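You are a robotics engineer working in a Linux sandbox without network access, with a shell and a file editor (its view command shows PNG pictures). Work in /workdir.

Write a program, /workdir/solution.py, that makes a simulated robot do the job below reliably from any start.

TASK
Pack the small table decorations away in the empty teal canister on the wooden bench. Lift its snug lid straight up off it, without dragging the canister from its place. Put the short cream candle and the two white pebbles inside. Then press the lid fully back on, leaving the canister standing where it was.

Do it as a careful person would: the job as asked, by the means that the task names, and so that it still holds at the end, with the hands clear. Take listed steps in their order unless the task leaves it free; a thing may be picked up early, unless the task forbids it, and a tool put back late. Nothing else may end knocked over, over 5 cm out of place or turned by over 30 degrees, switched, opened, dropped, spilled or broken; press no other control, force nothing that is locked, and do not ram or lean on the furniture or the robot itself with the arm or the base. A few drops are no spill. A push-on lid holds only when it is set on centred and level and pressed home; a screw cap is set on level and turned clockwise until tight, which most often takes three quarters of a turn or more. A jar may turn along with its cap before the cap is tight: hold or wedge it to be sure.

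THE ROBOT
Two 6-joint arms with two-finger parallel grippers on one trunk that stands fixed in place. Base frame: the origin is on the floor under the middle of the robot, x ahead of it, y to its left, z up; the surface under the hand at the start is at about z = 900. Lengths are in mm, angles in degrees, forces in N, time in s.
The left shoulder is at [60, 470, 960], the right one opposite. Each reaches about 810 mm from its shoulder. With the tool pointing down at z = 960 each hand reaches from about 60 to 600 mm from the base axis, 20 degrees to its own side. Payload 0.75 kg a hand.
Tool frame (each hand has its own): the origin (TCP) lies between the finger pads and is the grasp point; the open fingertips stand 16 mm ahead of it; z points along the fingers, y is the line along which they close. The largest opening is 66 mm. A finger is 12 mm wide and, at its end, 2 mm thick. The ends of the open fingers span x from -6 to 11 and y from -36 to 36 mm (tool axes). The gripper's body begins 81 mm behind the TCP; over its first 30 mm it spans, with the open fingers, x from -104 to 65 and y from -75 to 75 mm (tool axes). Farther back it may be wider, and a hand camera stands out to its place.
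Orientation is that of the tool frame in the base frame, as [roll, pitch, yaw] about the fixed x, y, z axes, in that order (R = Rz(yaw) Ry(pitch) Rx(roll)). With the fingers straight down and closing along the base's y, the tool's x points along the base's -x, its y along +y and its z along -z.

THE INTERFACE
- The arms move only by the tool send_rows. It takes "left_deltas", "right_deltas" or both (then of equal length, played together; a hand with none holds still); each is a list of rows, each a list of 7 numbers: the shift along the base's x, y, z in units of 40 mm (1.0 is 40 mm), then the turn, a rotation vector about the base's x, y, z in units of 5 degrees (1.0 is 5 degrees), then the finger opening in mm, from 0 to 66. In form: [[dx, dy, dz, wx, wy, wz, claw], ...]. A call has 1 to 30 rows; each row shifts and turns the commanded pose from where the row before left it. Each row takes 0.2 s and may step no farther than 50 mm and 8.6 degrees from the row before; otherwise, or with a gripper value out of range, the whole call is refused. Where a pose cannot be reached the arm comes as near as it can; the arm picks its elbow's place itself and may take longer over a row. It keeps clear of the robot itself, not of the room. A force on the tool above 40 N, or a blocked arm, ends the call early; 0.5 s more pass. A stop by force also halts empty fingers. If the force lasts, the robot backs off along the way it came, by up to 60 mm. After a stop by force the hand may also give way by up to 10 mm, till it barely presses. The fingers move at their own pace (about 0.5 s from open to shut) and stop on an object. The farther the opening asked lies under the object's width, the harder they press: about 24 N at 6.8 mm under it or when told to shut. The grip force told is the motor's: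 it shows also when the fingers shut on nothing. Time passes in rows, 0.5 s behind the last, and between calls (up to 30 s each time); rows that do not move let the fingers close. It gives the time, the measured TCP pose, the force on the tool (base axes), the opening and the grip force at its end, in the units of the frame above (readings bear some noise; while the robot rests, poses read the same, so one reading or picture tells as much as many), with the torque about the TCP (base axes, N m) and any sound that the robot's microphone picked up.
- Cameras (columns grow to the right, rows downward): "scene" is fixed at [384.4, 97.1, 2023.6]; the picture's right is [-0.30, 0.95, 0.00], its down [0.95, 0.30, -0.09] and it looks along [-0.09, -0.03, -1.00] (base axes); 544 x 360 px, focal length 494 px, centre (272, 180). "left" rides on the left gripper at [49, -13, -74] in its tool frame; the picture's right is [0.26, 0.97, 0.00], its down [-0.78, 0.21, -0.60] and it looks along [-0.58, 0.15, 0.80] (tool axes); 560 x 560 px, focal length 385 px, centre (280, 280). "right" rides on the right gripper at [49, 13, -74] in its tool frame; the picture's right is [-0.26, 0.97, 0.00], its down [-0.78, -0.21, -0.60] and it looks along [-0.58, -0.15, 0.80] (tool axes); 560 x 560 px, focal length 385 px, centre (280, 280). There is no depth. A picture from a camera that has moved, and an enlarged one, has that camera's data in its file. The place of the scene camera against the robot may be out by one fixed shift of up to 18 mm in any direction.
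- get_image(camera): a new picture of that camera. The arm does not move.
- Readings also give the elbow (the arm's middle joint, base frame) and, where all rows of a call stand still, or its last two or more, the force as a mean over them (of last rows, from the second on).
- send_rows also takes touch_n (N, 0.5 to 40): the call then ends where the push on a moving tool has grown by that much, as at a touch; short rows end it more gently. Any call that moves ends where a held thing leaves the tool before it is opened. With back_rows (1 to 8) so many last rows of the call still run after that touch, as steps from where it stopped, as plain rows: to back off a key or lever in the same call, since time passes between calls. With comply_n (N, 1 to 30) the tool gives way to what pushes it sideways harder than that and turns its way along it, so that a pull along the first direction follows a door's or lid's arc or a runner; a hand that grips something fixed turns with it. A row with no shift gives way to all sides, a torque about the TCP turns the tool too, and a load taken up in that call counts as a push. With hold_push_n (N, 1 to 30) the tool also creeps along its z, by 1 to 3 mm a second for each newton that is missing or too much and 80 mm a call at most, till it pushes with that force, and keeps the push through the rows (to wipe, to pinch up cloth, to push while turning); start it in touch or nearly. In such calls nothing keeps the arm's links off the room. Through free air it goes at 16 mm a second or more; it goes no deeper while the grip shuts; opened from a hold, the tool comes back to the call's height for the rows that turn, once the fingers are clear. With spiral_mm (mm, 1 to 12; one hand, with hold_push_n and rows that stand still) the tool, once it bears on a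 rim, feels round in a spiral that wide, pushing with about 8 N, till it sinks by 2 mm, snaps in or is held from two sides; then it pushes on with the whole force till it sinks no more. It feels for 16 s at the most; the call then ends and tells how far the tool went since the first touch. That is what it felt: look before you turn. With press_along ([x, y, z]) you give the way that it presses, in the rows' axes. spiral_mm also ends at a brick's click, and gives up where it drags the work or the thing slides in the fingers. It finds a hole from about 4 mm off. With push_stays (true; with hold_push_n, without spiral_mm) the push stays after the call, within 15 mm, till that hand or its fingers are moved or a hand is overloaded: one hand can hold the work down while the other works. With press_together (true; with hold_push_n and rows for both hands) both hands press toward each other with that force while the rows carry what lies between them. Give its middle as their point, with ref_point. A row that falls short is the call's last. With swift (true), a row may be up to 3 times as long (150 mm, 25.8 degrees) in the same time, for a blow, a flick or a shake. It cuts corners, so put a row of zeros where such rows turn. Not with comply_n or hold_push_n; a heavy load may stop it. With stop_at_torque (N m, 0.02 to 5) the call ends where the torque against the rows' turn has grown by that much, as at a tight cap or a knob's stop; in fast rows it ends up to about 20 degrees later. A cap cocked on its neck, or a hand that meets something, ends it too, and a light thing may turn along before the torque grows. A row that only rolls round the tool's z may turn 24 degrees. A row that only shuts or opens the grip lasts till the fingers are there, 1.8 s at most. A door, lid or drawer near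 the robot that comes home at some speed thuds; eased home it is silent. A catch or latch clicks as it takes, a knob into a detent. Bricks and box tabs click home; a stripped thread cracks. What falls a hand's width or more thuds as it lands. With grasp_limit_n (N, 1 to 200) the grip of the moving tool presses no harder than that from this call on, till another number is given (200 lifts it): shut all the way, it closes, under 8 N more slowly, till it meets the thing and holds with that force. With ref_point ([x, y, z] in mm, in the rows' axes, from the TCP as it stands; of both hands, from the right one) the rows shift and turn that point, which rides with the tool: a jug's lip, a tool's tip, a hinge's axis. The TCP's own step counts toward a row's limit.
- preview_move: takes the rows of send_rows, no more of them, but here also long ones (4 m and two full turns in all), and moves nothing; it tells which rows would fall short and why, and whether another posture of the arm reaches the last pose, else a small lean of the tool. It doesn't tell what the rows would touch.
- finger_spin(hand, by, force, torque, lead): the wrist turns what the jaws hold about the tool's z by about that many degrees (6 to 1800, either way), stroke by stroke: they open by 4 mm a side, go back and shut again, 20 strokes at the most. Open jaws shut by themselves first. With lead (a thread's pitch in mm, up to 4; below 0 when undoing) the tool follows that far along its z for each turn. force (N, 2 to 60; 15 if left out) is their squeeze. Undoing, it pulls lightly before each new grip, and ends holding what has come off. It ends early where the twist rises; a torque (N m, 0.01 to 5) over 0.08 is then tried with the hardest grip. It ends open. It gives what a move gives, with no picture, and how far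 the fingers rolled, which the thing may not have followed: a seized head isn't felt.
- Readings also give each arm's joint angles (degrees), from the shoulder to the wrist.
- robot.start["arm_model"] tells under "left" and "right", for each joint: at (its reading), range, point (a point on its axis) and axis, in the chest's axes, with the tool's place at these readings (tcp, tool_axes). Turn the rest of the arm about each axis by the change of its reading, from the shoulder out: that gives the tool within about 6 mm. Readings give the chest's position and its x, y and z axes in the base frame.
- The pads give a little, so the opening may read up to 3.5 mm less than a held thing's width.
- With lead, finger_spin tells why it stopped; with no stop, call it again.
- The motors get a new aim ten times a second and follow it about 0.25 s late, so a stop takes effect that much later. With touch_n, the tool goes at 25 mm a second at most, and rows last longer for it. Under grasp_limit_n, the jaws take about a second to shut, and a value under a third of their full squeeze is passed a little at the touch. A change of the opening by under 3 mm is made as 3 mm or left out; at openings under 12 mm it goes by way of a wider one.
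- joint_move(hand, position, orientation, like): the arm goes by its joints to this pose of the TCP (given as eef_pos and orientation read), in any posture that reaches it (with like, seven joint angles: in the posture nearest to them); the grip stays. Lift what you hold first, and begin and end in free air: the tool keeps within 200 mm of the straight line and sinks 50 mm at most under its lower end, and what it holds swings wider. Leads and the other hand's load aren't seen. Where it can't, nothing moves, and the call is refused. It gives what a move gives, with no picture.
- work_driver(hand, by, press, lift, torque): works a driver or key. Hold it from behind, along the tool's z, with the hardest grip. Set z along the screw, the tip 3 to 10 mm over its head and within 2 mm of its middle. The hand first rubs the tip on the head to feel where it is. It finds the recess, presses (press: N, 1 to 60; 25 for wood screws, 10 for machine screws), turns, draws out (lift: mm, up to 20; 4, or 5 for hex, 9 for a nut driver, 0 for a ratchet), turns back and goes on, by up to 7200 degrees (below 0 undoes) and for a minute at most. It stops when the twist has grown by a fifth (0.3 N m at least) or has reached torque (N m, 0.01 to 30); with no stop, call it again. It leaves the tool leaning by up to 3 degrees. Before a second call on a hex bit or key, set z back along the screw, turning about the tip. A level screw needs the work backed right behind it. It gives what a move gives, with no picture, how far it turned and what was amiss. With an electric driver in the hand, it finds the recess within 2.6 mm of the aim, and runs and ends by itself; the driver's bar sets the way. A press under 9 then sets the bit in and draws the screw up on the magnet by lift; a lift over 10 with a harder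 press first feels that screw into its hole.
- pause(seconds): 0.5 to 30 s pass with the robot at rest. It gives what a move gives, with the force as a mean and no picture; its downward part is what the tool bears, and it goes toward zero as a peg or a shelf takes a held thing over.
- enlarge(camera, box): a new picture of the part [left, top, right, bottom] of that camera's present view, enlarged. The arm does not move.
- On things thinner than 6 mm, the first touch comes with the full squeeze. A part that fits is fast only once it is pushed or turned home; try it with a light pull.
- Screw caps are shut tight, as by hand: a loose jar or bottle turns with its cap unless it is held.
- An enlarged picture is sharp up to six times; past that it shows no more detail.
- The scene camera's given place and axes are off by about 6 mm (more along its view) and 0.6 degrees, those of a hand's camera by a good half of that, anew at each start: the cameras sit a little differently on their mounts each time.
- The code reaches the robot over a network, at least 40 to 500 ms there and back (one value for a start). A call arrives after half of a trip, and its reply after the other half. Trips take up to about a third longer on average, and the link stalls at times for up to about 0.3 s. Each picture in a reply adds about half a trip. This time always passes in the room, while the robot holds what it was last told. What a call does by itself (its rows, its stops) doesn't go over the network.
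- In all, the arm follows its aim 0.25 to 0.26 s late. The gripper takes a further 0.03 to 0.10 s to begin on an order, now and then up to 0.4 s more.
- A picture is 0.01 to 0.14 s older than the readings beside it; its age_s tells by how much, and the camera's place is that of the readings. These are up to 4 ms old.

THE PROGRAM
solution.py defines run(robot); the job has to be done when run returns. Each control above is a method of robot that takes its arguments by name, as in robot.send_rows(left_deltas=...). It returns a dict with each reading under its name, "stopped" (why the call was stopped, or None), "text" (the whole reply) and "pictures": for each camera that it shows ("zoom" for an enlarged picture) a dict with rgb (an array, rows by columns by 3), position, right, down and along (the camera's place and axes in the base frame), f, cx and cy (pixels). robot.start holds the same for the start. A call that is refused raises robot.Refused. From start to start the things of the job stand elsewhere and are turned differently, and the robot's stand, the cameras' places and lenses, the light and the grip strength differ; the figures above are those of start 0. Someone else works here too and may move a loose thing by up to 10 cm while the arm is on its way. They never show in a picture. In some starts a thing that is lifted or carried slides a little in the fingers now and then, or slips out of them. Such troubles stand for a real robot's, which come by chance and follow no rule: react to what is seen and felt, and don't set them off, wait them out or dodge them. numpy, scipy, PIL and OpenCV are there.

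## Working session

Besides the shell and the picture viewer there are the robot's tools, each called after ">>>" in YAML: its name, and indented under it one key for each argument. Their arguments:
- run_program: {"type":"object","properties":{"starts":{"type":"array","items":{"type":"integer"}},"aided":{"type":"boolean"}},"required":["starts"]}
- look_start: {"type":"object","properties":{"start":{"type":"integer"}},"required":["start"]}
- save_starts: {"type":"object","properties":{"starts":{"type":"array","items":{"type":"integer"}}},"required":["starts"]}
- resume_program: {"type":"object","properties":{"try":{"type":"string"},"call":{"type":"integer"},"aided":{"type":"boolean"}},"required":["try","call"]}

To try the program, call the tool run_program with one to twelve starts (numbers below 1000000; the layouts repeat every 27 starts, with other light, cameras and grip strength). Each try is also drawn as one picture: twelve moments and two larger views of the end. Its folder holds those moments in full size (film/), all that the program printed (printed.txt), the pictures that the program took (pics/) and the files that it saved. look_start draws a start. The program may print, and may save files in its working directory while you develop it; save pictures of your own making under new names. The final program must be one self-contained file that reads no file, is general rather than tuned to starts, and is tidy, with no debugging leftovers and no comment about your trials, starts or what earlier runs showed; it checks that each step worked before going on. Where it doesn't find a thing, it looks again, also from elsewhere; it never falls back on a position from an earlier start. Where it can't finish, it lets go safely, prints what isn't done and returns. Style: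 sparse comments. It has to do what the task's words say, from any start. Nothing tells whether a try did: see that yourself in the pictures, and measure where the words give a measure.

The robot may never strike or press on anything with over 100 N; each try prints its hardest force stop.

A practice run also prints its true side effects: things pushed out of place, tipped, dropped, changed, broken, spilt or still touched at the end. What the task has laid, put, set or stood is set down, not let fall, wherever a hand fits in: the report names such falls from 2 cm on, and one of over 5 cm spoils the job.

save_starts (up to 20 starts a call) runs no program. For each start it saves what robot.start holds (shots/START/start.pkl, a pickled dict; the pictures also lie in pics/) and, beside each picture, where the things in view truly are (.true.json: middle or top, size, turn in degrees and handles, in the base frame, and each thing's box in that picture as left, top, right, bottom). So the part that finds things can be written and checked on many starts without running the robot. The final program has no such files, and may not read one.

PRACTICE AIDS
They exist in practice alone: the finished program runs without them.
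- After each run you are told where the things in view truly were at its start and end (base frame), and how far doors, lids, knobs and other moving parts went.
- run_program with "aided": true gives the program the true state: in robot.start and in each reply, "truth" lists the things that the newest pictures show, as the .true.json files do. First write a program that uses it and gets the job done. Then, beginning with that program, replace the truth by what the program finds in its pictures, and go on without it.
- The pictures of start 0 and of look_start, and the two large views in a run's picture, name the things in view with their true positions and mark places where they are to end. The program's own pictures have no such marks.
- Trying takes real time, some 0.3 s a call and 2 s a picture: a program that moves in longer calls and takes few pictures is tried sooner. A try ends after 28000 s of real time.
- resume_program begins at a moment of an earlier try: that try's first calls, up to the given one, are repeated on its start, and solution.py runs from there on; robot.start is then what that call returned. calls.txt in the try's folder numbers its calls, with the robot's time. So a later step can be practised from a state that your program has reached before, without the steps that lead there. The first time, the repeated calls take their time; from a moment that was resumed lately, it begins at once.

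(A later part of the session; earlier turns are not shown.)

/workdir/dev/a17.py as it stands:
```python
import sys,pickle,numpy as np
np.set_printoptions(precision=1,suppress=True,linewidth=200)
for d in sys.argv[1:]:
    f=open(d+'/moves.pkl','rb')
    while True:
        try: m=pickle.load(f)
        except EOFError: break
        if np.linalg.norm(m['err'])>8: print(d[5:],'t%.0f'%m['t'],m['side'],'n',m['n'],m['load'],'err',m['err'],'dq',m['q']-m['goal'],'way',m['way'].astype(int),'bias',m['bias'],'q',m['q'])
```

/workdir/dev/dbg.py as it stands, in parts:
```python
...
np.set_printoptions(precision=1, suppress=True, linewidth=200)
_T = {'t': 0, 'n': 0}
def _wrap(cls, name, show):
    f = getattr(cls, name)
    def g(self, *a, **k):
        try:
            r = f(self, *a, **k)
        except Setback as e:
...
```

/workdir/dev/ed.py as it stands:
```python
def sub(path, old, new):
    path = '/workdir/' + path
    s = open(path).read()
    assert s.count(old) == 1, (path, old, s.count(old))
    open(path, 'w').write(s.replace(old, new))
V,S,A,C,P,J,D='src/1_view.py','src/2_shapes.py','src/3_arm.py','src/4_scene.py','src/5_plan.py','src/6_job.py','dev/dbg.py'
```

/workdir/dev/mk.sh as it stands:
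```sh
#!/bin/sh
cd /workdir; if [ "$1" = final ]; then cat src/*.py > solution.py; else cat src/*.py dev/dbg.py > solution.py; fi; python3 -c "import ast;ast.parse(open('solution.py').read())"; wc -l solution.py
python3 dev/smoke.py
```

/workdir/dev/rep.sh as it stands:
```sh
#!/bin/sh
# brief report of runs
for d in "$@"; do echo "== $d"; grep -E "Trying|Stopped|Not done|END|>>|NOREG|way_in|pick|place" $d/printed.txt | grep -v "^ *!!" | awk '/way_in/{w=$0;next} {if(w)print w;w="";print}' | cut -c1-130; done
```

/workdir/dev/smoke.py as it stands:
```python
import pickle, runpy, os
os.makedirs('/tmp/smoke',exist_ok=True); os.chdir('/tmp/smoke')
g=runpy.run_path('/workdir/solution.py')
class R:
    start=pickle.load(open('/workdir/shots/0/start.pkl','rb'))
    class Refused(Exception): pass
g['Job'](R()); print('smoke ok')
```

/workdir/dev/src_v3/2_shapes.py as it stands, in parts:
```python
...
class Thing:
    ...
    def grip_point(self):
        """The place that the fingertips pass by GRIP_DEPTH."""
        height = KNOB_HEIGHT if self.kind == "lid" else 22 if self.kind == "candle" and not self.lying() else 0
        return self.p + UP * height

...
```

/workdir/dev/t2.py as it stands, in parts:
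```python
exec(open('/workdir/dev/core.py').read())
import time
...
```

>>> run_program:
  starts: [2,5,10,11,12,13]

```text
start 2: the program ran to its end; ended at 395 s after 267 calls; force stops 0; side effects: none; picture: runs/023_start2/film.png
truly, at the start (base frame, mm): canister middle [402.0, -160.0, 967.0], turned -42.0 degrees; candle middle [450.0, 230.0, 934.0], turned 174.0 degrees; pebble middle [492.0, 68.0, 910.0], turned 159.0 degrees; pebble middle [282.0, 169.0, 911.0], turned 126.0 degrees; lid middle [402.0, -160.0, 1043.0], turned -42.0 degrees; ramekin middle [590.0, -550.0, 923.0], turned -90.0 degrees; dip dish middle [580.0, 570.0, 915.0], turned -90.0 degrees; fifth drink can ring pull middle [595.0, 702.0, 1014.0], turned to -0.0 degrees (shut 0.0, open 100.0); drink can middle [590.0, 700.0, 958.0], turned -70.0 degrees; sponge middle [590.0, -680.0, 916.0]; dinner plate middle [650.0, 370.0, 912.0], turned -90.0 degrees
truly, at the end (base frame, mm): canister middle [401.0, -160.0, 967.0], turned -41.0 degrees; candle middle [418.0, -173.0, 938.0], turned 68.0 degrees; pebble middle [378.0, -132.0, 917.0], turned 44.0 degrees; lid middle [401.0, -161.0, 1042.0], turned -31.0 degrees; ramekin middle [590.0, -550.0, 923.0], turned -90.0 degrees; dip dish middle [580.0, 570.0, 915.0], turned -90.0 degrees; drink can middle [590.0, 700.0, 958.0], turned -70.0 degrees; sponge middle [590.0, -680.0, 916.0]; dinner plate middle [650.0, 370.0, 912.0], turned -90.0 degrees
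truly, parts that move: fifth drink can ring pull turns from 0 (shut) to 100 (open) degrees: -0 at the start, -0 to -0 on the way, -0 at the end
 4.1   2.3 119.1]
 273.2    lower to [414.5   2.4 918.4] off [ 1.  -0.3  0.3] 940.3 934.3 931.3 930.1 927.0 921.4 918.8
 275.5 set_grip 42 -> 41.9 z919.0
 291.7   sight#19 right pebble [415.6  -0.4 910.4] m1.00 yaw83 sz[40.6 26.5] d [0.4 0.2 0. ] reg[-0. -0. -0.]
 294.2   sight#20 right pebble [416.1  -0.  910.4] m1.00 yaw83 sz[40.4 26.8] d [0.5 0.4 0. ] reg[-0.1 -0.1 -0.2]
 304.3    lower to [416.3   0.7 921.3] off [ 0.3  0.7 -0.4] 941.4 942.4 938.1 933.4 926.7 929.6 920.8
 305.7 set_grip 0 -> 23.0 z919.7
 307.8 pick right pebble w23.0 c0.0 p[418.6  -1.2 943.3] swing20 lean10
 307.8 way_in c11.2 p[ 415.6 -132.3  995.4] swing43 lean32 item[ 1.5 27.6 86.5]
 313.4   sight#21 right canister [ 413.6 -156.7  900.7] m0.86 d [-0.7  0.3  0.7] reg[ 0.  -0.3  0. ]
 313.4 way_in c11.3 p[ 414.9 -132.   996.1] swing43 lean32 item[ 1.4 27.6 86.5]
 323.4    lower to [ 414.9 -132.   996.1] off [ 0.   0.2 -0.6] 1014.8 1010.3 1004.8 1000.9 995.5
 325.5 set_grip 30 -> 29.0 z995.1
 326.9 set_grip 11 -> 10.8 z995.2
 336.2 survey lid [ 413.1 -346.5  900. ] m0.96 | canister [ 414.3 -157.   900. ] m0.98
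 341.5   sight#22 right canister [ 412.8 -157.   903.9] m1.00 d [-1.5 -0.   3.9] reg[0.  0.1 0.1]
 343.4   sight#23 right canister [ 413.3 -156.5  904.3] m1.00 d [0.4 0.5 0.4] reg[ 0.   0.1 -0.1]
 348.1   sight#24 right lid [ 413.2 -346.3  900.4] m1.00 d [0.1 0.2 0.4] reg[ 0.1  0.  -0.2]
 350.4   sight#25 right lid [ 413.1 -346.4  900.5] m1.00 d [-0.1 -0.1  0.1] reg[ 0.1  0.1 -0.1]
 358.2    lower to [ 415.7 -345.9  950.1] off [ 0.5 -0.5 -1. ] 977.2 973.2 968.4 963.1 959.5 954.7 949.1
 359.7 set_grip 0 -> 19.8 z948.8
 364.0 pick right lid w19.6 c0.0 p[ 414.  -346.1  991.2] swing-10 lean-0
 368.9   held#26 lid [ 413.6 -155.9 1062.2] m1.00 dhold [-0.2 -0.8 -0.1] tilt [ 0.4 -0.3  0. ]  reg[-0.  -0.   0.1]
 378.5    lower to [ 414.6 -154.2 1078.4] off [ 0.1  0.  -1.2] 1101.7 1097.5 1094.8 1092.2 1089.6 1087.9 1084.3 1081.9 1077.2
 379.3    push 2 moved [ 0.   0.2 -3.4] lid z 1025.6955011733419
 380.2    >> ['heard: snap']  p [ 414.8 -153.7 1072.3] w 19.6
 380.2    push 4 moved [ 0.1  0.4 -5. ] lid z 1024.1812435854358
 382.1 set_grip 36 -> 35.6 z1072.5
 382.9    push 6 moved [-0.2  0.1 -8.8] lid z 
 383.8    push 8 moved [-0.2 -0.1 -9. ] lid z 
 384.7    push 10 moved [-0.2 -0.3 -9.1] lid z 
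 387.3 set_grip 66 -> 65.5 z1069.1
 389.4   sight#27 right lid [ 412.8 -156.5 1022.9] m0.98 d [-0.3  0.  -1.2] reg[-0.  -0.   0.1]
The decorations are packed and the lid is on.
END t 394.5 cpu 35

start 5: the program ran to its end; ended at 300 s after 207 calls; force stops 0; side effects: none; picture: runs/023_start5/film.png
truly, at the start (base frame, mm): canister middle [422.0, -128.0, 967.0], turned 120.0 degrees; candle middle [416.0, 28.0, 934.0], turned 55.0 degrees; pebble middle [487.0, 71.0, 910.0], turned -77.0 degrees; pebble middle [322.0, 98.0, 911.0], turned 160.0 degrees; lid middle [422.0, -128.0, 1043.0], turned 120.0 degrees; dip dish middle [580.0, 570.0, 915.0], turned -90.0 degrees; ramekin middle [590.0, -550.0, 923.0], turned -90.0 degrees; fifth drink can ring pull middle [595.0, 702.0, 1014.0], turned to -0.0 degrees (shut 0.0, open 100.0); drink can middle [590.0, 700.0, 958.0], turned -70.0 degrees; sponge middle [590.0, -680.0, 916.0]; dinner plate middle [650.0, 370.0, 912.0], turned -90.0 degrees
truly, at the end (base frame, mm): canister middle [421.0, -128.0, 967.0], turned 120.0 degrees; pebble middle [445.0, -106.0, 914.0], turned -80.0 degrees; dip dish middle [580.0, 570.0, 915.0], turned -90.0 degrees; ramekin middle [590.0, -550.0, 923.0], turned -90.0 degrees; lid middle [421.0, -128.0, 1043.0], turned 131.0 degrees; sponge middle [590.0, -680.0, 916.0]; dinner plate middle [650.0, 370.0, 912.0], turned -90.0 degrees
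truly, parts that move: fifth drink can ring pull turns from 0 (shut) to 100 (open) degrees: -0 at the start, -0 to -0 on the way, -0 at the end
7]
 178.7    lower to [366.3  -0.3 920.1] off [0.7 0.5 0.3] 939.5 935.7 932.5 929.1 923.7 920.4
 180.8 set_grip 43 -> 43.4 z920.8
 196.6   sight#13 right pebble [366.4  -0.4 910.3] m1.00 yaw89 sz[39.6 26. ] d [-0.5 -0.8  0. ] reg[ 0.  -0.7  0.3]
 199.6   sight#14 right pebble [366.4  -0.2 910.3] m1.00 yaw89 sz[39.8 26.2] d [0.1 0.2 0. ] reg[ 0.1 -0.2  0.2]
 208.9    lower to [366.5   0.6 921.2] off [-0.4 -0.5 -0.7] 949.2 944.4 940.5 935.1 930.6 926.7 922.6 920.5
 210.3 set_grip 0 -> 23.9 z920.0
 212.3 pick right pebble w23.9 c0.0 p[366.3   0.2 945.1] swing31 lean10
 212.3 way_in c11.0 p[ 451.  -134.2  995.4] swing-43 lean32 item[27.4 -0.  86. ]
 220.2   sight#15 right canister [ 425.  -133.4  902.7] m1.00 d [-1.2  0.7  2.7] reg[-0.1 -0.1 -0.1]
 220.2 way_in c11.4 p[ 449.8 -133.3  998.1] swing-43 lean32 item[27.4  0.  86. ]
 229.9    lower to [ 449.8 -133.3  998.1] off [-1.1 -1.  -2. ] 1011.7 1008.5 1006.9 1004.1 996.2
 231.5 set_grip 31 -> 29.1 z993.9
 232.9 set_grip 12 -> 12.1 z993.4
 242.3 survey lid [ 406.1 -325.4  900. ] m1.00 | canister [ 426.  -134.4  900. ] m1.00
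 248.1   sight#16 right canister [ 425.6 -134.2  902.3] m1.00 d [-0.3  0.2  2.3] reg[-0.1 -0.1  0.1]
 249.8   sight#17 right canister [ 425.7 -134.1  902.2] m1.00 d [ 0.1  0.1 -0.1] reg[-0.1 -0.1  0.1]
 253.8   sight#18 right lid [ 405.9 -324.4  899.4] m0.99 d [-0.2  1.  -0.6] reg[ 0.  -0.2 -0.1]
 255.9   sight#19 right lid [ 405.6 -325.   900. ] m0.99 d [-0.3 -0.6  0.6] reg[ 0.1  0.  -0.1]
 263.6    lower to [ 406.2 -324.6  949.9] off [-0.6 -0.1  0.3] 977.2 972.4 967.3 963.3 959.0 955.0 950.2
 265.0 set_grip 0 -> 19.5 z949.5
 269.4 pick right lid w19.5 c0.0 p[ 405.9 -326.   990.3] swing10 lean10
 274.2   held#20 lid [ 424.9 -134.1 1062. ] m0.95 dhold [-0.  -0.5  0.2] tilt [-0.  -0.2  0. ]  reg[-0. -0. -0.]
 284.3    lower to [ 425.6 -133.5 1077.9] off [ 0.7 -0.1 -2.3] 1101.5 1096.5 1094.9 1090.8 1091.2 1085.8 1082.3 1082.6 1079.2 1075.6
 285.0    push 2 moved [ 0.2  0.2 -2.7] lid z 1023.2400433212244
 285.8    >> ['heard: snap']  p [ 426.  -132.8 1072.1] w 19.5
 285.8    push 4 moved [-0.3  0.7 -3.5] lid z 1022.40330453367
 287.4 set_grip 36 -> 35.6 z1068.1
 288.2    push 6 moved [ 0.2  1.  -7.6] lid z 
 289.0    push 8 moved [ 0.1  0.9 -7.7] lid z 
 289.8    push 10 moved [ 0.   0.8 -7.7] lid z 
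 292.0 set_grip 66 -> 65.7 z1068.6
 294.0   sight#21 right lid [ 425.5 -133.9 1022. ] m0.96 d [-0.1  0.1 -0.4] reg[-0.  -0.1  0.1]
The decorations are packed and the lid is on.
END t 299.5 cpu 32

start 10: the program ran to its end; ended at 328 s after 223 calls; force stops 0; side effects: none; picture: runs/023_start10/film.png
truly, at the start (base frame, mm): canister middle [338.0, -68.0, 967.0], turned 112.0 degrees; candle middle [479.0, 272.0, 934.0], turned 61.0 degrees; pebble middle [411.0, 244.0, 910.0], turned 20.0 degrees; pebble middle [385.0, 332.0, 911.0], turned 72.0 degrees; lid middle [338.0, -68.0, 1043.0], turned 112.0 degrees; ramekin middle [590.0, -450.0, 923.0], turned -90.0 degrees; sponge middle [590.0, -580.0, 916.0]
truly, at the end (base frame, mm): canister middle [338.0, -69.0, 967.0], turned 112.0 degrees; candle middle [332.0, -95.0, 938.0], turned -7.0 degrees; pebble middle [309.0, -67.0, 914.0], turned 20.0 degrees; pebble middle [359.0, -69.0, 915.0], turned 169.0 degrees; ramekin middle [590.0, -450.0, 923.0], turned -90.0 degrees; sponge middle [590.0, -580.0, 916.0]; lid middle [338.0, -69.0, 1043.0], turned 111.0 degrees; dinner plate middle [650.0, 470.0, 912.0], turned -90.0 degrees
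.5    lower to [282.1  61.4 918.8] off [ 0.4 -1.7  1.2] 935.3 932.8 929.5 926.3 923.2 920.2 920.1 920.0 919.9 920.0
 214.7 set_grip 46 -> 45.8 z920.7
 229.9   sight#14 right pebble [284.6  62.1 910.4] m1.00 yaw75 sz[38.6 30.5] d [2.1 4.  0. ] reg[ 0.1 -0.4 -0.2]
 232.8   sight#15 right pebble [284.8  62.  910.4] m0.99 yaw75 sz[39.  30.7] d [ 0.2 -0.1  0. ] reg[-0.2  0.  -0.4]
 241.0    lower to [285.   62.8 921.3] off [0.6 0.5 0.7] 948.3 941.0 939.7 935.7 931.7 925.5 922.0
 242.3 set_grip 0 -> 28.3 z922.0
 244.3 pick right pebble w28.3 c0.0 p[285.7  64.8 948.9] swing10 lean12
 244.3 way_in c12.1 p[ 326.1  -60.8 1007.9] swing14 lean24 item[ 7.6 22.3 93.5]
 249.7   sight#16 right canister [319.8 -82.4 902.6] m0.98 d [ 0.9 -0.6 -0.2] reg[-0.3 -0.5  0.1]
 249.7 way_in c12.0 p[ 327.   -61.4 1007.7] swing14 lean24 item[ 7.7 22.3 93.5]
 259.1    lower to [ 327.   -61.4 1007.7] off [-0.6 -0.2 -1. ] 1022.6 1019.4 1017.4 1011.2 1006.7
 260.9 set_grip 35 -> 35.3 z1006.6
 262.2 set_grip 16 -> 16.1 z1006.4
 271.9 survey lid [ 341.7 -270.6  900. ] m1.00 | canister [321.9 -80.8 900. ] m0.61
 277.8   sight#17 right canister [319.9 -82.4 902.9] m0.99 d [-2.  -1.7  2.9] reg[ 0.   0.1 -0.1]
 279.5   sight#18 right canister [319.9 -82.2 902.7] m1.00 d [-0.   0.2 -0.2] reg[ 0.  -0.  -0.1]
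 283.3   sight#19 right lid [ 341.4 -270.   900. ] m1.00 d [-0.3  0.5  0. ] reg[ 0.1 -0.3 -0.3]
 285.4   sight#20 right lid [ 341.5 -270.6  900. ] m1.00 d [ 0.  -0.6  0. ] reg[0.  0.2 0. ]
 292.8    lower to [ 342.9 -269.6  949.8] off [-0.1 -0.   0.1] 977.5 973.2 968.2 964.1 959.4 954.2 949.9
 294.1 set_grip 0 -> 19.6 z949.4
 298.4 pick right lid w19.6 c0.0 p[ 342.7 -268.7  991.6] swing-0 lean5
 303.3   held#21 lid [ 323.1  -85.  1053.2] m1.00 dhold [ 0.8 -4.3  7.6] tilt [ 6.1  0.2 -0.5]  reg[-0.  0.  0.]
 312.2    lower to [ 322.1  -81.6 1085.9] off [ 0.4  0.1 -0.1] 1108.1 1103.9 1101.6 1098.8 1096.5 1094.7 1090.7 1089.6 1085.8
 312.9    push 2 moved [-0.6 -0.1 -4.7] lid z 1023.8985496362612
 313.7    >> ['heard: snap']  p [ 322.2  -81.6 1080.1] w 18.9
 313.7    push 4 moved [-0.3 -0.1 -5.7] lid z 1022.8958367039432
 315.5 set_grip 35 -> 35.0 z1079.8
 316.3    push 6 moved [ -0.1   0.8 -13.6] lid z 
 317.1    push 8 moved [  0.2   0.7 -15.5] lid z 
 317.8    push 10 moved [  0.4   0.6 -15.7] lid z 
 320.0 set_grip 66 -> 66.1 z1074.3
 322.0   sight#22 right lid [ 320.1  -81.9 1022.7] m1.00 d [ 0.5  0.7 -0.2] reg[ 0.1 -0.   0.1]
The decorations are packed and the lid is on.
END t 328.0 cpu 38

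start 11: the program ran to its end; ended at 397 s after 238 calls; force stops 0; side effects: none; picture: runs/023_start11/film.png
truly, at the start (base frame, mm): canister middle [417.0, -125.0, 967.0], turned 132.0 degrees; candle middle [413.0, 311.0, 934.0], turned -47.0 degrees; pebble middle [403.0, 44.0, 910.0], turned -160.0 degrees; pebble middle [320.0, 53.0, 911.0], turned 146.0 degrees; lid middle [417.0, -125.0, 1043.0], turned 132.0 degrees; ramekin middle [640.0, -500.0, 923.0], turned -90.0 degrees; dip dish middle [630.0, 620.0, 915.0], turned -90.0 degrees; sponge middle [640.0, -630.0, 916.0]
truly, at the end (base frame, mm): canister middle [416.0, -126.0, 967.0], turned 131.0 degrees; candle middle [402.0, -105.0, 938.0], turned 19.0 degrees; lid middle [416.0, -126.0, 1043.0], turned 131.0 degrees; ramekin middle [640.0, -500.0, 923.0], turned -90.0 degrees; sponge middle [640.0, -630.0, 916.0]; dip dish middle [630.0, 620.0, 915.0], turned -90.0 degrees
 [ 430.2 -327.4  900. ] m1.00 | canister [ 429.5 -139.6  900. ] m1.00 | pebble [332.3  42.2 910.5] m1.00 yaw150 sz[36.1 30.9]
 278.6   sight#20 right pebble [331.3  42.8 910.5] m0.76 yaw129 sz[37.5 31. ] d [-0.9  0.6  0. ] reg[ 0.2 -0.1  0. ]
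 282.6   sight#21 right pebble [332.1  43.1 910.5] m0.66 yaw129 sz[39.2 31.3] d [0.7 0.3 0. ] reg[-0.2 -0.1 -0.2]
 292.8    lower to [332.2  42.9 921.4] off [-1.6  0.4 -1.3] 950.0 943.1 940.6 934.0 932.1 924.4 922.7 920.1
 294.4 set_grip 0 -> 29.9 z920.6
 296.6 pick right pebble w29.9 c0.0 p[330.8  41.1 944.2] swing60 lean15
 296.6 way_in c12.3 p[ 449.  -139.9 1006.2] swing-43 lean20 item[19.6 -0.3 96. ]
 306.3   sight#22 right canister [ 427.4 -140.2  902.4] m1.00 d [-2.2 -0.6  2.4] reg[ 0.1  0.1 -0.1]
 306.3 way_in c12.7 p[ 446.9 -140.4 1008.5] swing-43 lean20 item[19.6 -0.2 96. ]
 319.0    lower to [ 446.9 -140.4 1008.5] off [ 0.1  0.9 -0.5] 1030.6 1026.3 1021.6 1017.8 1011.6 1009.6 1008.0
 321.4 set_grip 37 -> 36.7 z1006.0
 323.0 set_grip 18 -> 17.6 z1006.1
 332.8 survey lid [ 430.2 -327.5  900. ] m1.00 | canister [ 429.5 -139.6  900. ] m1.00
 338.7   sight#23 right canister [ 427.6 -140.7  902.2] m1.00 d [-1.9 -1.   2.2] reg[0.1 0.  0.1]
 340.8   sight#24 right canister [ 428.  -140.4  902.4] m1.00 d [0.4 0.3 0.2] reg[0. 0. 0.]
 345.3   sight#25 right lid [ 429.8 -327.1  899.7] m1.00 d [-0.4  0.4 -0.3] reg[ 0.1 -0.1 -0.1]
 348.1   sight#26 right lid [ 429.7 -327.8  900.5] m1.00 d [-0.1 -0.8  0.8] reg[-0.   0.1 -0.1]
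 357.1    lower to [ 430.4 -327.5  950.4] off [ 0.1 -1.5 -0.1] 978.1 973.1 968.3 964.2 959.5 954.8 950.3
 358.7 set_grip 0 -> 19.4 z949.6
 363.4 pick right lid w19.4 c0.0 p[ 429.8 -328.8  991.1] swing1 lean10
 368.5   held#27 lid [ 430.1 -139.2 1061.5] m0.94 dhold [-0.6 -0.6 -0.1] tilt [ 0.3 -0.2 -0. ]  reg[-0.   0.   0.1]
 379.9    lower to [ 427.6 -140.3 1077.4] off [ 0.4 -0.4  1. ] 1098.9 1096.3 1094.5 1090.2 1088.5 1085.9 1082.3 1082.6 1078.3
 380.9    push 2 moved [-0.2 -0.1 -5.5] lid z 1023.8244210389336
 381.9    >> ['heard: snap']  p [ 427.7 -140.1 1072. ] w 19.4
 381.9    push 4 moved [-0.3  0.5 -6.4] lid z 1023.0097985735158
 383.8 set_grip 35 -> 35.6 z1072.1
 384.9    push 6 moved [-0.7 -0.2 -9.4] lid z 
 385.9    push 8 moved [-0.6 -0.1 -9.6] lid z 
 386.8    push 10 moved [-0.6 -0.1 -9.7] lid z 
 389.3 set_grip 66 -> 65.5 z1069.7
 391.5   sight#28 right lid [ 428.  -139.8 1022.6] m0.97 d [ 0.3  0.8 -0.4] reg[ 0.  -0.1  0. ]
The decorations are packed and the lid is on.
END t 397.3 cpu 41

start 12: the program ran to its end; ended at 397 s after 242 calls; force stops 0; side effects: none; picture: runs/023_start12/film.png
truly, at the start (base frame, mm): canister middle [299.0, -142.0, 967.0], turned 6.0 degrees; candle middle [378.0, 123.0, 934.0], turned -109.0 degrees; pebble middle [470.0, 69.0, 910.0], turned -119.0 degrees; pebble middle [356.0, 192.0, 911.0], turned -176.0 degrees; lid middle [299.0, -142.0, 1043.0], turned 6.0 degrees; fifth drink can ring pull middle [595.0, 652.0, 1014.0], turned to -0.0 degrees (shut 0.0, open 100.0); dip dish middle [580.0, 520.0, 915.0], turned -90.0 degrees; drink can middle [590.0, 650.0, 958.0], turned -70.0 degrees; ramekin middle [590.0, -600.0, 923.0], turned -90.0 degrees
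truly, at the end (base frame, mm): canister middle [299.0, -142.0, 967.0], turned 6.0 degrees; pebble middle [297.0, -113.0, 914.0], turned 129.0 degrees; lid middle [299.0, -142.0, 1043.0], turned 7.0 degrees; dip dish middle [580.0, 520.0, 915.0], turned -90.0 degrees; fifth drink can ring pull middle [595.0, 652.0, 1014.0], turned to -0.0 degrees (shut 0.0, open 100.0); drink can middle [590.0, 650.0, 958.0], turned -70.0 degrees; ramekin middle [590.0, -600.0, 923.0], turned -90.0 degrees
truly, parts that move: fifth drink can ring pull turns from 0 (shut) to 100 (open) degrees: -0 at the start, -0 to -0 on the way, -0 at the end
ff [ 1.1 -0.8  2.7] 937.7 933.6 929.9 927.3 923.8 922.1 922.0 922.1 922.0 922.3
 274.6 set_grip 45 -> 44.6 z922.0
 290.2   sight#17 right pebble [307.   21.2 910.4] m0.99 yaw103 sz[39.7 26.3] d [1.  1.9 0. ] reg[-0.1 -0.1 -0. ]
 292.4   sight#18 right pebble [306.2  21.1 910.4] m0.95 yaw104 sz[39.8 26.4] d [-0.8 -0.1  0. ] reg[ 0.2  0.  -0.1]
 303.0    lower to [306.   21.9 921.3] off [0.3 0.5 0.9] 951.9 946.7 943.0 938.8 935.2 929.3 927.2 922.2
 304.5 set_grip 0 -> 24.4 z921.1
 306.6 pick right pebble w24.4 c0.0 p[304.8  23.8 941.7] swing40 lean10
 306.6 way_in c11.3 p[ 282.7 -122.7  997.8] swing43 lean32 item[-2.4 26.9 84.7]
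 312.6   sight#19 right canister [ 284.4 -147.   902.4] m0.97 d [-0.5  0.3  0. ] reg[-0.1 -0.1  0.2]
 312.6 way_in c11.2 p[ 282.1 -122.4  997.8] swing43 lean32 item[-2.4 26.9 84.7]
 324.7    lower to [ 282.1 -122.4  997.8] off [0.1 0.6 0.7] 1019.3 1013.9 1009.9 1005.0 1002.5 998.5
 326.2 set_grip 31 -> 30.9 z996.7
 327.7 set_grip 12 -> 12.0 z995.9
 337.4 survey lid [ 327.7 -337.7  900. ] m1.00 | canister [ 284.4 -147.   902.4] m0.97
 342.8   sight#20 right canister [ 283.7 -147.3  903.2] m1.00 d [-0.7 -0.2  0.8] reg[ 0.  0. -0.]
 344.9   sight#21 right canister [ 283.8 -146.8  903.4] m1.00 d [0.1 0.5 0.1] reg[ 0. -0. -0.]
 349.0   sight#22 right lid [ 327.1 -336.8  899.2] m1.00 d [-0.6  0.9 -0.8] reg[ 0.  -0.3  0.1]
 351.6   sight#23 right lid [ 327.3 -337.6  899.9] m1.00 d [ 0.2 -0.8  0.7] reg[-0. -0.  0.]
 360.4    lower to [ 329.7 -336.6  949.5] off [-0.6 -0.1  0.4] 976.4 972.8 967.5 962.2 957.8 954.5 949.9
 361.9 set_grip 0 -> 19.8 z949.1
 366.4 pick right lid w19.8 c0.0 p[ 328.9 -338.3  991. ] swing1 lean0
 371.4   held#24 lid [ 282.7 -147.8 1063.3] m1.00 dhold [-0.1 -0.7  0.5] tilt [ 0.3  0.1 -0. ]  reg[ 0.4  0.5 -0.4]
 381.1    lower to [ 284.8 -145.1 1079.1] off [-0.6  0.1 -0.8] 1099.8 1096.4 1092.3 1089.0 1088.4 1084.0 1083.2 1078.2
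 382.1    push 2 moved [-0.3  0.3 -1. ] lid z 1027.568077657833
 383.0    push 4 moved [-0.   0.5 -4.6] lid z 1023.9473097453221
 383.9    push 6 moved [ 0.4  0.2 -5. ] lid z 1023.5440970502336
 384.8    >> ['heard: snap']  p [ 284.6 -145.  1072.5] w 19.8
 384.8    push 8 moved [ 0.5  0.1 -5.8] lid z 1022.7993371713034
 386.2 set_grip 36 -> 35.8 z1067.1
 387.2    push 10 moved [  0.3   0.3 -11.2] lid z 
 389.5 set_grip 66 -> 65.7 z1067.7
 391.7   sight#25 right lid [ 284.6 -146.9 1021. ] m1.00 d [ 1.1  0.4 -1.8] reg[-0.  -0.2  0.2]
The decorations are packed and the lid is on.
END t 397.1 cpu 38

start 13: the program ran to its end; ended at 489 s after 298 calls; force stops 0; side effects: none; picture: runs/023_start13/film.png
truly, at the start (base frame, mm): canister middle [430.0, -81.0, 967.0], turned -147.0 degrees; candle middle [499.0, 173.0, 934.0], turned -98.0 degrees; pebble middle [534.0, 88.0, 910.0], turned -162.0 degrees; pebble middle [430.0, 122.0, 911.0], turned -34.0 degrees; ramekin middle [640.0, -500.0, 923.0], turned -90.0 degrees; lid middle [430.0, -81.0, 1043.0], turned -147.0 degrees; dip dish middle [630.0, 620.0, 915.0], turned -90.0 degrees; sponge middle [640.0, -630.0, 916.0]
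truly, at the end (base frame, mm): canister middle [432.0, -81.0, 967.0], turned -145.0 degrees; pebble middle [455.0, -55.0, 921.0], turned -3.0 degrees; ramekin middle [640.0, -500.0, 923.0], turned -90.0 degrees; lid middle [432.0, -81.0, 1043.0], turned -157.0 degrees; sponge middle [640.0, -630.0, 916.0]
y_in cinf p[ 446.6  -83.7 1028.3] swing-90 lean0 item[  5.    3.3 120. ]
 358.0    lower to [364.2  40.8 918.1] off [ 0.3 -0.   0.9] 938.3 933.1 929.4 925.8 922.6 919.1
 360.4 set_grip 42 -> 42.3 z919.3
 376.6   sight#25 right pebble [364.3  41.2 910.4] m1.00 yaw87 sz[40.  26.4] d [-0.1  1.2  0. ] reg[-0.  -0.  -0.3]
 379.4   sight#26 right pebble [364.   40.6 910.4] m1.00 yaw87 sz[39.8 26.4] d [-0.3 -0.6  0. ] reg[ 0.  0. -0.]
 391.1    lower to [364.2  41.3 921.3] off [ 0.3 -0.2  0.6] 944.3 949.2 937.1 934.7 931.1 926.7 923.9 922.6 921.8
 392.7 set_grip 0 -> 25.2 z921.4
 394.8 pick right pebble w25.2 c0.0 p[361.9  37.8 942.2] swing20 lean11
 394.8 way_in c11.1 p[468.6 -78.1 998.8] swing-29 lean32 item[27.8  8.2 88.2]
 400.7   sight#27 right canister [443.1 -84.8 902. ] m0.92 d [-1.   0.5  2. ] reg[-0.1 -0.1 -0.1]
 400.7 way_in c11.0 p[466.8 -77.8 997.4] swing-29 lean32 item[27.   8.  84.8]
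 410.7    lower to [466.8 -77.8 997.4] off [-0.1 -0.7 -2.2] 1007.9 1007.1 1004.4 995.2
 412.2 set_grip 32 -> 31.9 z993.8
 413.8 set_grip 13 -> 12.8 z992.5
 423.9 survey lid [ 441.7 -275.8  900. ] m1.00 | canister [444.1 -85.6 900. ] m1.00
 430.3   sight#28 right canister [442.8 -86.  902.1] m1.00 d [-1.3 -0.4  2.1] reg[0. 0. 0.]
 432.5   sight#29 right canister [443.  -85.5 902.1] m1.00 d [0.2 0.5 0. ] reg[-0. -0. -0.]
 438.0   sight#30 right lid [ 442.2 -275.3  898.5] m0.95 d [ 0.4  0.5 -1.5] reg[-0.   0.1  0.2]
 440.6   sight#31 right lid [ 441.4 -276.1  899. ] m0.95 d [-0.7 -0.9  0.5] reg[0.1 0.2 0.2]
 449.5    lower to [ 440.6 -276.9  948.9] off [0.2 0.6 0.6] 975.1 970.7 965.4 960.9 956.5 950.5 949.4
 451.0 set_grip 0 -> 19.7 z949.4
 455.4 pick right lid w19.7 c0.0 p[ 442.  -276.1  992.4] swing10 lean20
 460.5   held#32 lid [ 443.7  -85.2 1061.7] m0.91 dhold [-0.9 -0.3 -0.1] tilt [-0.3  0.2  0.1]  reg[-0. -0. -0.]
 470.7    lower to [ 441.9  -85.6 1078.1] off [-0.3  0.1  0.3] 1098.2 1095.0 1092.5 1089.9 1087.4 1084.7 1080.8 1078.4
 471.6    >> ['heard: snap']  p [ 441.2  -86.1 1073.5] w 19.7
 471.6    push 2 moved [-0.4 -0.6 -4.8] lid z 1023.5104688357461
 473.2 set_grip 36 -> 35.7 z1069.4
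 474.1    push 4 moved [-0.3 -0.6 -9.2] lid z 
 475.0    push 6 moved [-0.2 -0.6 -9.3] lid z 
 475.9    push 8 moved [-0.3 -0.7 -9.4] lid z 
 476.9    push 10 moved [-0.2 -0.8 -9.5] lid z 
 479.3 set_grip 66 -> 65.5 z1069.8
 481.5   sight#33 right lid [ 443.6  -85.1 1022.7] m0.95 d [ 1.6  1.4 -0.8] reg[-0. -0. -0.]
The decorations are packed and the lid is on.
END t 488.8 cpu 47
```

```bash
cd /workdir && dev/rep.sh runs/023_* ; python3 dev/a17.py runs/023_* | cut -c1-110
```

```text
== runs/023_start10
  41.6    >> ['heard: pop']  p [ 321.   -78.7 1072.4] w 19.6
  46.0 pick right lid w19.6 c0.0 p[ 320.9  -79.5 1115.9] swing10 lean6
  46.0 place c0.7 p[ 343.4 -269.3  949.2] swing0 lean5
  84.9 pick left candle w42.3 c0.0 p[465.1 264.9 988.6] swing-0 lean30
  84.9 place c0.5 p[322.3  80.  963.4] swing0 lean28
  94.5 way_in c10.3 p[ 319.6 -100.5 1026.7] swing-29 lean32 item[ -1.  -20.9  90.9]
 136.1 pick left pebble w23.8 c0.0 p[394.5 233.9 944.6] swing50 lean25
 136.1 place c2.3 p[282.2  62.4 919.6] swing-40 lean25
 144.8 way_in c16.1 p[339.8 -95.2 998.2] swing29 lean32 item[ 23.9 -15.1  86.5]
 188.4 pick left pebble w28.3 c0.0 p[369.2 322.9 943.7] swing-80 lean25
 188.4 place c2.2 p[282.1  61.4 919.8] swing-40 lean25
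 198.2 way_in c16.9 p[ 342.8  -97.  1011.7] swing29 lean32 item[ 26.  -16.4  99.7]
 244.3 pick right pebble w28.3 c0.0 p[285.7  64.8 948.9] swing10 lean12
 249.7 way_in c12.0 p[ 327.   -61.4 1007.7] swing14 lean24 item[ 7.7 22.3 93.5]
 298.4 pick right lid w19.6 c0.0 p[ 342.7 -268.7  991.6] swing-0 lean5
 313.7    >> ['heard: snap']  p [ 322.2  -81.6 1080.1] w 18.9
END t 328.0 cpu 38
== runs/023_start11
  28.1    >> ['heard: pop']  p [ 431.  -137.5 1085.1] w 19.4
  31.5 pick right lid w19.4 c0.0 p[ 431.3 -137.9 1111. ] swing10 lean7
  31.5 place c0.0 p[ 431.8 -327.7  948. ] swing-0 lean5
Trying again: the candle is not where it was.
  87.8 pick left candle w42.5 c0.0 p[500.  308.7 987.8] swing-10 lean30
  87.8 place c0.5 p[489.1  20.1 970.9] swing0 lean30
  87.8 way_in cinf p[ 432.3 -137.9 1028.3] swing-90 lean0 item[19.8 12.3 92.7]
  93.6    >> [] stopped in row 14 (left hand): the held thing left the tool; the commanded pose is now the measured one p [492.   
Trying again: the candle slipped out of the fingers.
 128.2 pick left candle w42.5 c0.0 p[490.9 110.1 983.1] swing-0 lean30
 128.2 place c0.5 p[487.5  22.4 958.8] swing-0 lean28
 128.2 way_in cinf p[ 432.3 -138.  1028.3] swing-90 lean0 item[ 11.6   7.1 101.3]
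 180.1 pick right candle w42.5 c0.0 p[489.4  16.5 990.8] swing-10 lean31
 187.6 way_in c7.6 p[ 415.7 -119.1 1022.9] swing73 lean28 item[-12.4  21.7  92.2]
 237.7 pick right pebble w24.8 c0.0 p[415.4  30.5 945.5] swing-30 lean20
 243.0 way_in c11.2 p[ 450.9 -134.3  997.6] swing-29 lean32 item[26.5  6.8 86.4]
 296.6 pick right pebble w29.9 c0.0 p[330.8  41.1 944.2] swing60 lean15
 306.3 way_in c12.7 p[ 446.9 -140.4 1008.5] swing-43 lean20 item[19.6 -0.2 96. ]
 363.4 pick right lid w19.4 c0.0 p[ 429.8 -328.8  991.1] swing1 lean10
 381.9    >> ['heard: snap']  p [ 427.7 -140.1 1072. ] w 19.4
END t 397.3 cpu 41
== runs/023_start12
  23.8    >> ['heard: pop']  p [ 287.1 -144.5 1071.1] w 19.8
  28.4 pick right lid w19.8 c0.0 p[ 286.2 -143.9 1112.4] swing1 lean0
  28.4 place c1.5 p[ 328.5 -335.   947.9] swing0 lean-0
Trying again: the candle is not where it was.
 103.7 pick right candle w42.5 c0.0 p[274.4  74.9 985.9] swing10 lean24
 112.9 way_in c7.8 p[ 302.6 -155.3 1024.1] swing-72 lean24 item[19.8 -9.3 88.1]
 157.8 pick left pebble w28.3 c0.0 p[341.4 192.6 947.3] swing40 lean25
 157.8 place c0.5 p[303.2  22.  919.4] swing-20 lean25
 157.8 way_in cinf p[ 286.4 -145.4 1030.8] swing-90 lean0 item[  4.6   1.9 119.3]
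 203.9 pick right pebble w28.3 c0.0 p[305.6  21.7 941.9] swing40 lean10
 209.7 way_in c13.0 p[ 277.2 -126.4 1007.5] swing57 lean24 item[-8.2 22.5 97.1]
 255.8 pick left pebble w26.7 c0.0 p[452.4  66.3 947.9] swing81 lean30
 255.8 place c0.8 p[305.2  22.6 920.6] swing-40 lean30
 255.8 way_in cinf p[ 287.6 -146.2 1030.7] swing-90 lean0 item[  5.4   2.2 118.1]
 306.6 pick right pebble w24.4 c0.0 p[304.8  23.8 941.7] swing40 lean10
 312.6 way_in c11.2 p[ 282.1 -122.4  997.8] swing43 lean32 item[-2.4 26.9 84.7]
 366.4 pick right lid w19.8 c0.0 p[ 328.9 -338.3  991. ] swing1 lean0
 384.8    >> ['heard: snap']  p [ 284.6 -145.  1072.5] w 19.8
END t 397.1 cpu 38
== runs/023_start13
  27.1    >> ['heard: pop']  p [ 439.6  -85.9 1086. ] w 19.7
  30.2 pick right lid w19.7 c0.0 p[ 440.2  -85.5 1113.7] swing-10 lean20
  30.2 place c0.0 p[ 440.5 -276.4  949.6] swing-0 lean20
  73.9 pick left candle w42.3 c0.0 p[508.9 172.9 987.5] swing-0 lean30
  73.9   held#6 candle [510.3 172.  955.5] m0.99 dhold [-0.8  0.1 -0.1] tilt [-0.3 -1.7  0.2]  NOREG
  73.9 place c0.6 p[381.1  60.8 962. ] swing-0 lean29
  73.9 way_in cinf p[ 444.1  -84.8 1028.3] swing-90 lean0 item[14.6  9.5 99.7]
Trying again: the candle is not where it was.
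 144.0 pick left candle w42.6 c0.0 p[464.5  55.5 987.5] swing-0 lean30
 144.0 place c0.6 p[380.8  60.6 961.7] swing0 lean29
 144.0 way_in cinf p[ 444.1  -84.8 1028.3] swing-90 lean0 item[ 14.6   9.7 100.1]
 191.8 pick right candle w42.6 c0.0 p[381.3  54.2 985.6] swing-30 lean25
 199.7 way_in c7.9 p[ 430.3  -68.7 1021.7] swing73 lean24 item[-12.6  20.1  92.7]
 244.9 pick left pebble w27.8 c0.0 p[439.6 121.7 943.6] swing10 lean24
 244.9 place c1.5 p[364.1  40.8 920.3] swing-40 lean25
 244.9 way_in cinf p[ 446.5  -83.7 1028.3] swing-90 lean0 item[  5.4   3.6 118.9]
 291.5 pick right pebble w28.4 c0.0 p[364.4  42.9 945.9] swing30 lean15
 298.5 way_in c12.6 p[ 465.4  -84.5 1008. ] swing-43 lean24 item[24.2  0.7 95.7]
 345.5 pick left pebble w24.4 c0.0 p[545.7  87.7 944.2] swing50 lean25
 345.5 place c1.7 p[364.2  40.8 919.1] swing-40 lean25
 345.5 way_in cinf p[ 446.6  -83.7 1028.3] swing-90 lean0 item[  5.    3.3 120. ]
 394.8 pick right pebble w25.2 c0.0 p[361.9  37.8 942.2] swing20 lean11
 400.7 way_in c11.0 p[466.8 -77.8 997.4] swing-29 lean32 item[27.   8.  84.8]
 455.4 pick right lid w19.7 c0.0 p[ 442.  -276.1  992.4] swing10 lean20
 471.6    >> ['heard: snap']  p [ 441.2  -86.1 1073.5] w 19.7
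END t 488.8 cpu 47
== runs/023_start2
  21.8    >> ['heard: pop']  p [ 413.5 -154.  1074.7] w 19.6
  26.1 pick right lid w19.6 c0.0 p[ 413.1 -153.3 1116.9] swing10 lean-0
  26.1 place c0.0 p[ 414.5 -346.1  950.4] swing0 lean-0
  68.6 pick left candle w42.8 c0.0 p[457.7 243.9 985.3] swing-10 lean29
  68.6 place c0.2 p[432.9  21.1 961.4] swing0 lean28
  68.6 way_in cinf p[ 416.6 -155.4 1028.3] swing-90 lean0 item[14.6  8.  99.9]
 115.8 pick right candle w42.3 c0.0 p[432.   19.  992.1] swing10 lean25
 124.8 way_in c8.0 p[ 430.2 -166.4 1024.7] swing-73 lean24 item[ 17.7 -11.6  88.1]
 168.6 pick left pebble w28.1 c0.0 p[289.9 178.6 945.7] swing-10 lean25
 168.6 place c0.6 p[394.5   2.2 920.2] swing-40 lean25
 168.6 way_in cinf p[ 416.9 -155.5 1028.3] swing-90 lean0 item[  4.5   2.5 118.5]
 212.5 pick right pebble w27.8 c0.0 p[393.6   6.8 946.3] swing30 lean10
 218.2 way_in c12.7 p[ 414.6 -129.9 1009.6] swing43 lean28 item[ 1.4 27.2 97.2]
 262.5 pick left pebble w23.9 c0.0 p[501.6  77.8 943.7] swing31 lean25
 262.5 place c0.4 p[414.5   2.4 919.4] swing-40 lean25
 262.5 way_in cinf p[ 417.  -155.6 1028.3] swing-90 lean0 item[  4.1   2.3 119.1]
 307.8 pick right pebble w23.0 c0.0 p[418.6  -1.2 943.3] swing20 lean10
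 313.4 way_in c11.3 p[ 414.9 -132.   996.1] swing43 lean32 item[ 1.4 27.6 86.5]
 364.0 pick right lid w19.6 c0.0 p[ 414.  -346.1  991.2] swing-10 lean-0
 380.2    >> ['heard: snap']  p [ 414.8 -153.7 1072.3] w 19.6
END t 394.5 cpu 35
== runs/023_start5
  21.3    >> ['heard: pop']  p [ 426.3 -130.5 1068.7] w 19.5
  25.6 pick right lid w19.5 c0.0 p[ 424.9 -129.7 1111.2] swing-11 lean10
  25.6 place c0.6 p[ 405.9 -324.6  949.6] swing0 lean10
  70.3 pick right candle w42.5 c0.0 p[416.9  24.3 987.1] swing10 lean25
  76.7 way_in c8.0 p[ 414.7 -116.5 1022.9] swing73 lean24 item[-10.   17.1  87.9]
 122.4 pick right pebble w33.2 c0.0 p[324.   93.2 943.6] swing-30 lean26
 128.3 way_in c13.3 p[ 445.5 -139.4 1011.2] swing-58 lean20 item[20.  -5.3 98.1]
 160.4   sight#12 left pebble [490.6  68.4 910.5] m0.98 yaw107 sz[41.1 26.9] d [ 0.5 -0.4  0. ] NOREG
 171.2 pick left pebble w25.4 c0.0 p[490.5  68.1 944.2] swing-20 lean25
 171.2 place c0.6 p[366.3  -0.3 921.1] swing-20 lean25
 171.2 way_in cinf p[ 428.8 -132.6 1028.3] swing-90 lean0 item[  6.8   4.  118.7]
 212.3 pick right pebble w23.9 c0.0 p[366.3   0.2 945.1] swing31 lean10
 220.2 way_in c11.4 p[ 449.8 -133.3  998.1] swing-43 lean32 item[27.4  0.  86. ]
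 269.4 pick right lid w19.5 c0.0 p[ 405.9 -326.   990.3] swing10 lean10
 285.8    >> ['heard: snap']  p [ 426.  -132.8 1072.1] w 19.5
END t 299.5 cpu 32
023_start11 t191 right n 8 candle err [-2.  -2.7  9.2] dq [ 0.1 -1.7  0.8 -0.7 -0.7  0.2] way [ 1 -1  1 -1 -1 
023_start11 t194 right n 13 candle err [ 2.2  0.2 -8.5] dq [ 0.   0.5  0.6 -0.4 -0.8  0.3] way [ 1  1  1 -1 -1
023_start13 t407 right n 11 pebble err [-0.9  0.3 -9.5] dq [-0.   0.8  0.1  0.3  0.2 -0.2] way [-1  1  1 -1 -1
023_start2 t106 right n 7 None err [-1.6  0.  11.5] dq [ 0.1 -1.  -0.3  0.   0.3  0.2] way [ 1 -1  1  1 -1 -1]
023_start2 t108 right n 5 None err [ 1.2 -0.1 -8.1] dq [-0.1  0.7  0.2 -0.  -0.3  0.3] way [ 1  1  1  1 -1  1]
023_start2 t284 left n 29 None err [-1.  -4.6 -6.7] dq [-0.5 -0.1  1.4 -0.8 -0.7  0.2] way [ 1 -1 -1  1  1 -1]
```

```bash
cd /workdir && grep -h -o -E ".{0,30}left the tool.{0,120}" runs/*/printed.txt | cut -c1-220 | sort | uniq | head -20; grep -l "left the tool" runs/*/printed.txt runs/*/calls.txt 2>/dev/null; grep -h "held#" runs/0{19,20,23}_*/printed.txt | awk '{print}' | python3 -c "
import sys,re
for l in sys.stdin:
    m=re.search(r'dhold \[(.*?)\] tilt \[(.*?)\]',l)
    d=[float(x) for x in m[1].split()];t=[float(x) for x in m[2].split()]
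    if max(map(abs,d))>2.5 or max(map(abs,t))>3.5: print(l.strip()[:150])
"; awk '$1>84 && $1<100' runs/023_start11/trace.txt | cut -c1-150; grep survey runs/023_start11/printed.txt | cut -c1-200
```

```text
 (right hand): the held thing left the tool; the commanded pose is now the measured one p [ 330.8 -336.5 1047.2] w 0.0
 (right hand): the held thing left the tool; the commanded pose is now the measured one p [ 445.5   -3.8 1039.3] w 0.0
 (right hand): the held thing left the tool; the commanded pose is now the measured one p [ 454.8    4.6 1028.1] w 0.0
 (right hand): the held thing left the tool; the commanded pose is now the measured one p [451.8  -9.7 986. ] w 0.0
 (right hand): the held thing left the tool; the commanded pose is now the measured one p [453.6   4.2 985.7] w 0.8
 (right hand): the held thing left the tool; the commanded pose is now the measured one.
4 (left hand): the held thing left the tool; the commanded pose is now the measured one p [492.   76.  996.4] w 0.0
runs/016_start12/printed.txt
runs/020_start9/printed.txt
runs/023_start11/printed.txt
146.6   held#10 candle [285.6 -27.  957.7] m1.00 dhold [ 1.6 -0.1 -3. ] tilt [ 0.3 -2.4 -0.2]  reg[-0.1 -0.1  0.1]
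120.3   held#9 candle [403.5  91.9 966.6] m0.64 dhold [  1.3  -0.8 -11.3] tilt [-1.7 -7.3  1.4]  reg[-0.2 -0.1  0.1]
172.0   held#10 candle [352.1 116.5 957.8] m0.92 dhold [ 2.7 -0.4  0.2] tilt [-0.3  0.2  0.2]  reg[-0.1  0.2  2.4]
203.8   held#13 candle [326.9 152.4 973.8] m0.64 dhold [  1.2  -0.7 -12.9] tilt [-0.5 -2.7  0.4]  reg[-0.1 -0.1  0.1]
33.0   held#3 lid [ 492.8 -342.3  920.2] m0.86 dhold [-2.6 -0.1  1.5] tilt [-0.5 -3.7  0.2]  reg[ 2.6  0.8 -7.1]
303.3   held#21 lid [ 323.1  -85.  1053.2] m1.00 dhold [ 0.8 -4.3  7.6] tilt [ 6.1  0.2 -0.5]  reg[-0.  0.  0.]
87.8   held#8 candle [500.3 308.2 947.1] m0.74 dhold [ 6.3 -0.4  7.2] tilt [ 0.9  0.2 -0.5]  reg[0.2 0.  0.2]
  85.1 l p[500.  309.6 961.4] F[-2.3  1.3  3.2] w42.5 lean30.2 way[-1  1  1  1 -1  1] bias[ 0.  -0.3  0.3  0.  -0.7 -0.1] 
  87.8 l p[500.  308.7 987.8] F[ -0.3  -0.3 -12. ] w42.5 lean30.3 way[-1 -1 -1  1  1 -1] bias[ 0.  -0.3  0.3  0.  -0.7 -0.1] 
  93.6 l p[492.   76.  996.4] F[-3.   3.1 -1.9] w0.0 lean30.6 way[-1  1 -1  1  1 -1] bias[ 0.  -0.2  0.3  0.1 -0.6 -0.2] 
  95.5 l p[492.   76.  996.6] F[-3.6  3.2 -0.9] w20.2 lean30.6 way[0 0 0 0 0 0] bias[0. 0. 0. 0. 0. 0.] 
  96.9 l p[ 491.5   76.8 1012.1] F[ -1.2   1.2 -10.2] w20.2 lean30.1 way[ 0 -1 -1  0  1  0] bias[0. 0. 0. 0. 0. 0.] 
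   0.0 survey lid [ 429.5 -138.8 1021. ] m1.00 | canister [ 429.5 -138.8  900. ] m0.00 | candle [429.5 302.3 930. ] m1.00 | pebble [332.2  42.2 910.5] m1.00 yaw153 sz[36.  30.8] | pebble [415.7  31.9 
  53.8 survey lid [ 430.3 -327.5  900. ] m1.00 | canister [ 429.7 -139.5  900. ] m1.00 | candle [429.5 302.3 930. ] m1.00 | pebble [332.1  42.2 910.5] m1.00 yaw153 sz[35.8 30.9] | pebble [415.7  31.9 
  66.4 survey lid [ 430.3 -327.4  900. ] m1.00 | canister [ 429.7 -139.5  900. ] m1.00 | candle [501.7 309.4 930. ] m1.00 | pebble [332.2  42.2 910.5] m1.00 yaw152 sz[36.  30.8] | pebble [415.7  31.9 
 105.3 survey lid [ 430.2 -327.4  900. ] m1.00 | canister [ 429.7 -139.5  900. ] m1.00 | candle [497.2 108.2 930. ] m1.00 | pebble [332.1  42.2 910.5] m1.00 yaw152 sz[36.  30.8] | pebble [415.7  31.8 
 211.2 survey lid [ 430.3 -327.4  900. ] m1.00 | canister [ 429.3 -139.8  900. ] m1.00 | pebble [332.1  42.2 910.5] m1.00 yaw150 sz[36.2 30.9] | pebble [415.7  31.9 910.5] m1.00 yaw20 sz[38.1 26.1]
 268.0 survey lid [ 430.2 -327.4  900. ] m1.00 | canister [ 429.5 -139.6  900. ] m1.00 | pebble [332.3  42.2 910.5] m1.00 yaw150 sz[36.1 30.9]
 332.8 survey lid [ 430.2 -327.5  900. ] m1.00 | canister [ 429.5 -139.6  900. ] m1.00
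```

```bash
cd /workdir && ls runs/016_start12 | head -20; cat > /tmp/e.py <<'E'
import sys; sys.path.insert(0,'/workdir/dev')
from ed import *
sub(D,'''_T = {'t': 0, 'n': 0}
''','''_T = {'t': 0, 'n': 0}
import builtins as _b
def print(*a):
    with open('log.txt', 'a') as f: _b.print(*a, file=f)
    if str(a[0]).startswith(('Trying', 'Stopped', 'Not done', 'The deco', 'END')): _b.print('%.0f' % _T['t'], *a)
''')
sub(S,'''else 22 if self.kind''','''else 14 if self.kind''')
E
python3 /tmp/e.py; sed -i 's/printed.txt/log.txt/' dev/rep.sh; dev/mk.sh
```

```text
calls.txt
film
film.png
fit001.pkl
fit001_lid.jpg
fit002.pkl
fit002_lid.jpg
fit003.pkl
fit003_held.jpg
fit004.pkl
fit004_candle.jpg
fit005.pkl
fit005_candle.jpg
fit006.pkl
fit006_held.jpg
fit007.pkl
fit007_canister.jpg
fit008.pkl
fit008_pebble.jpg
fit009.pkl
1312 solution.py
smoke ok
```

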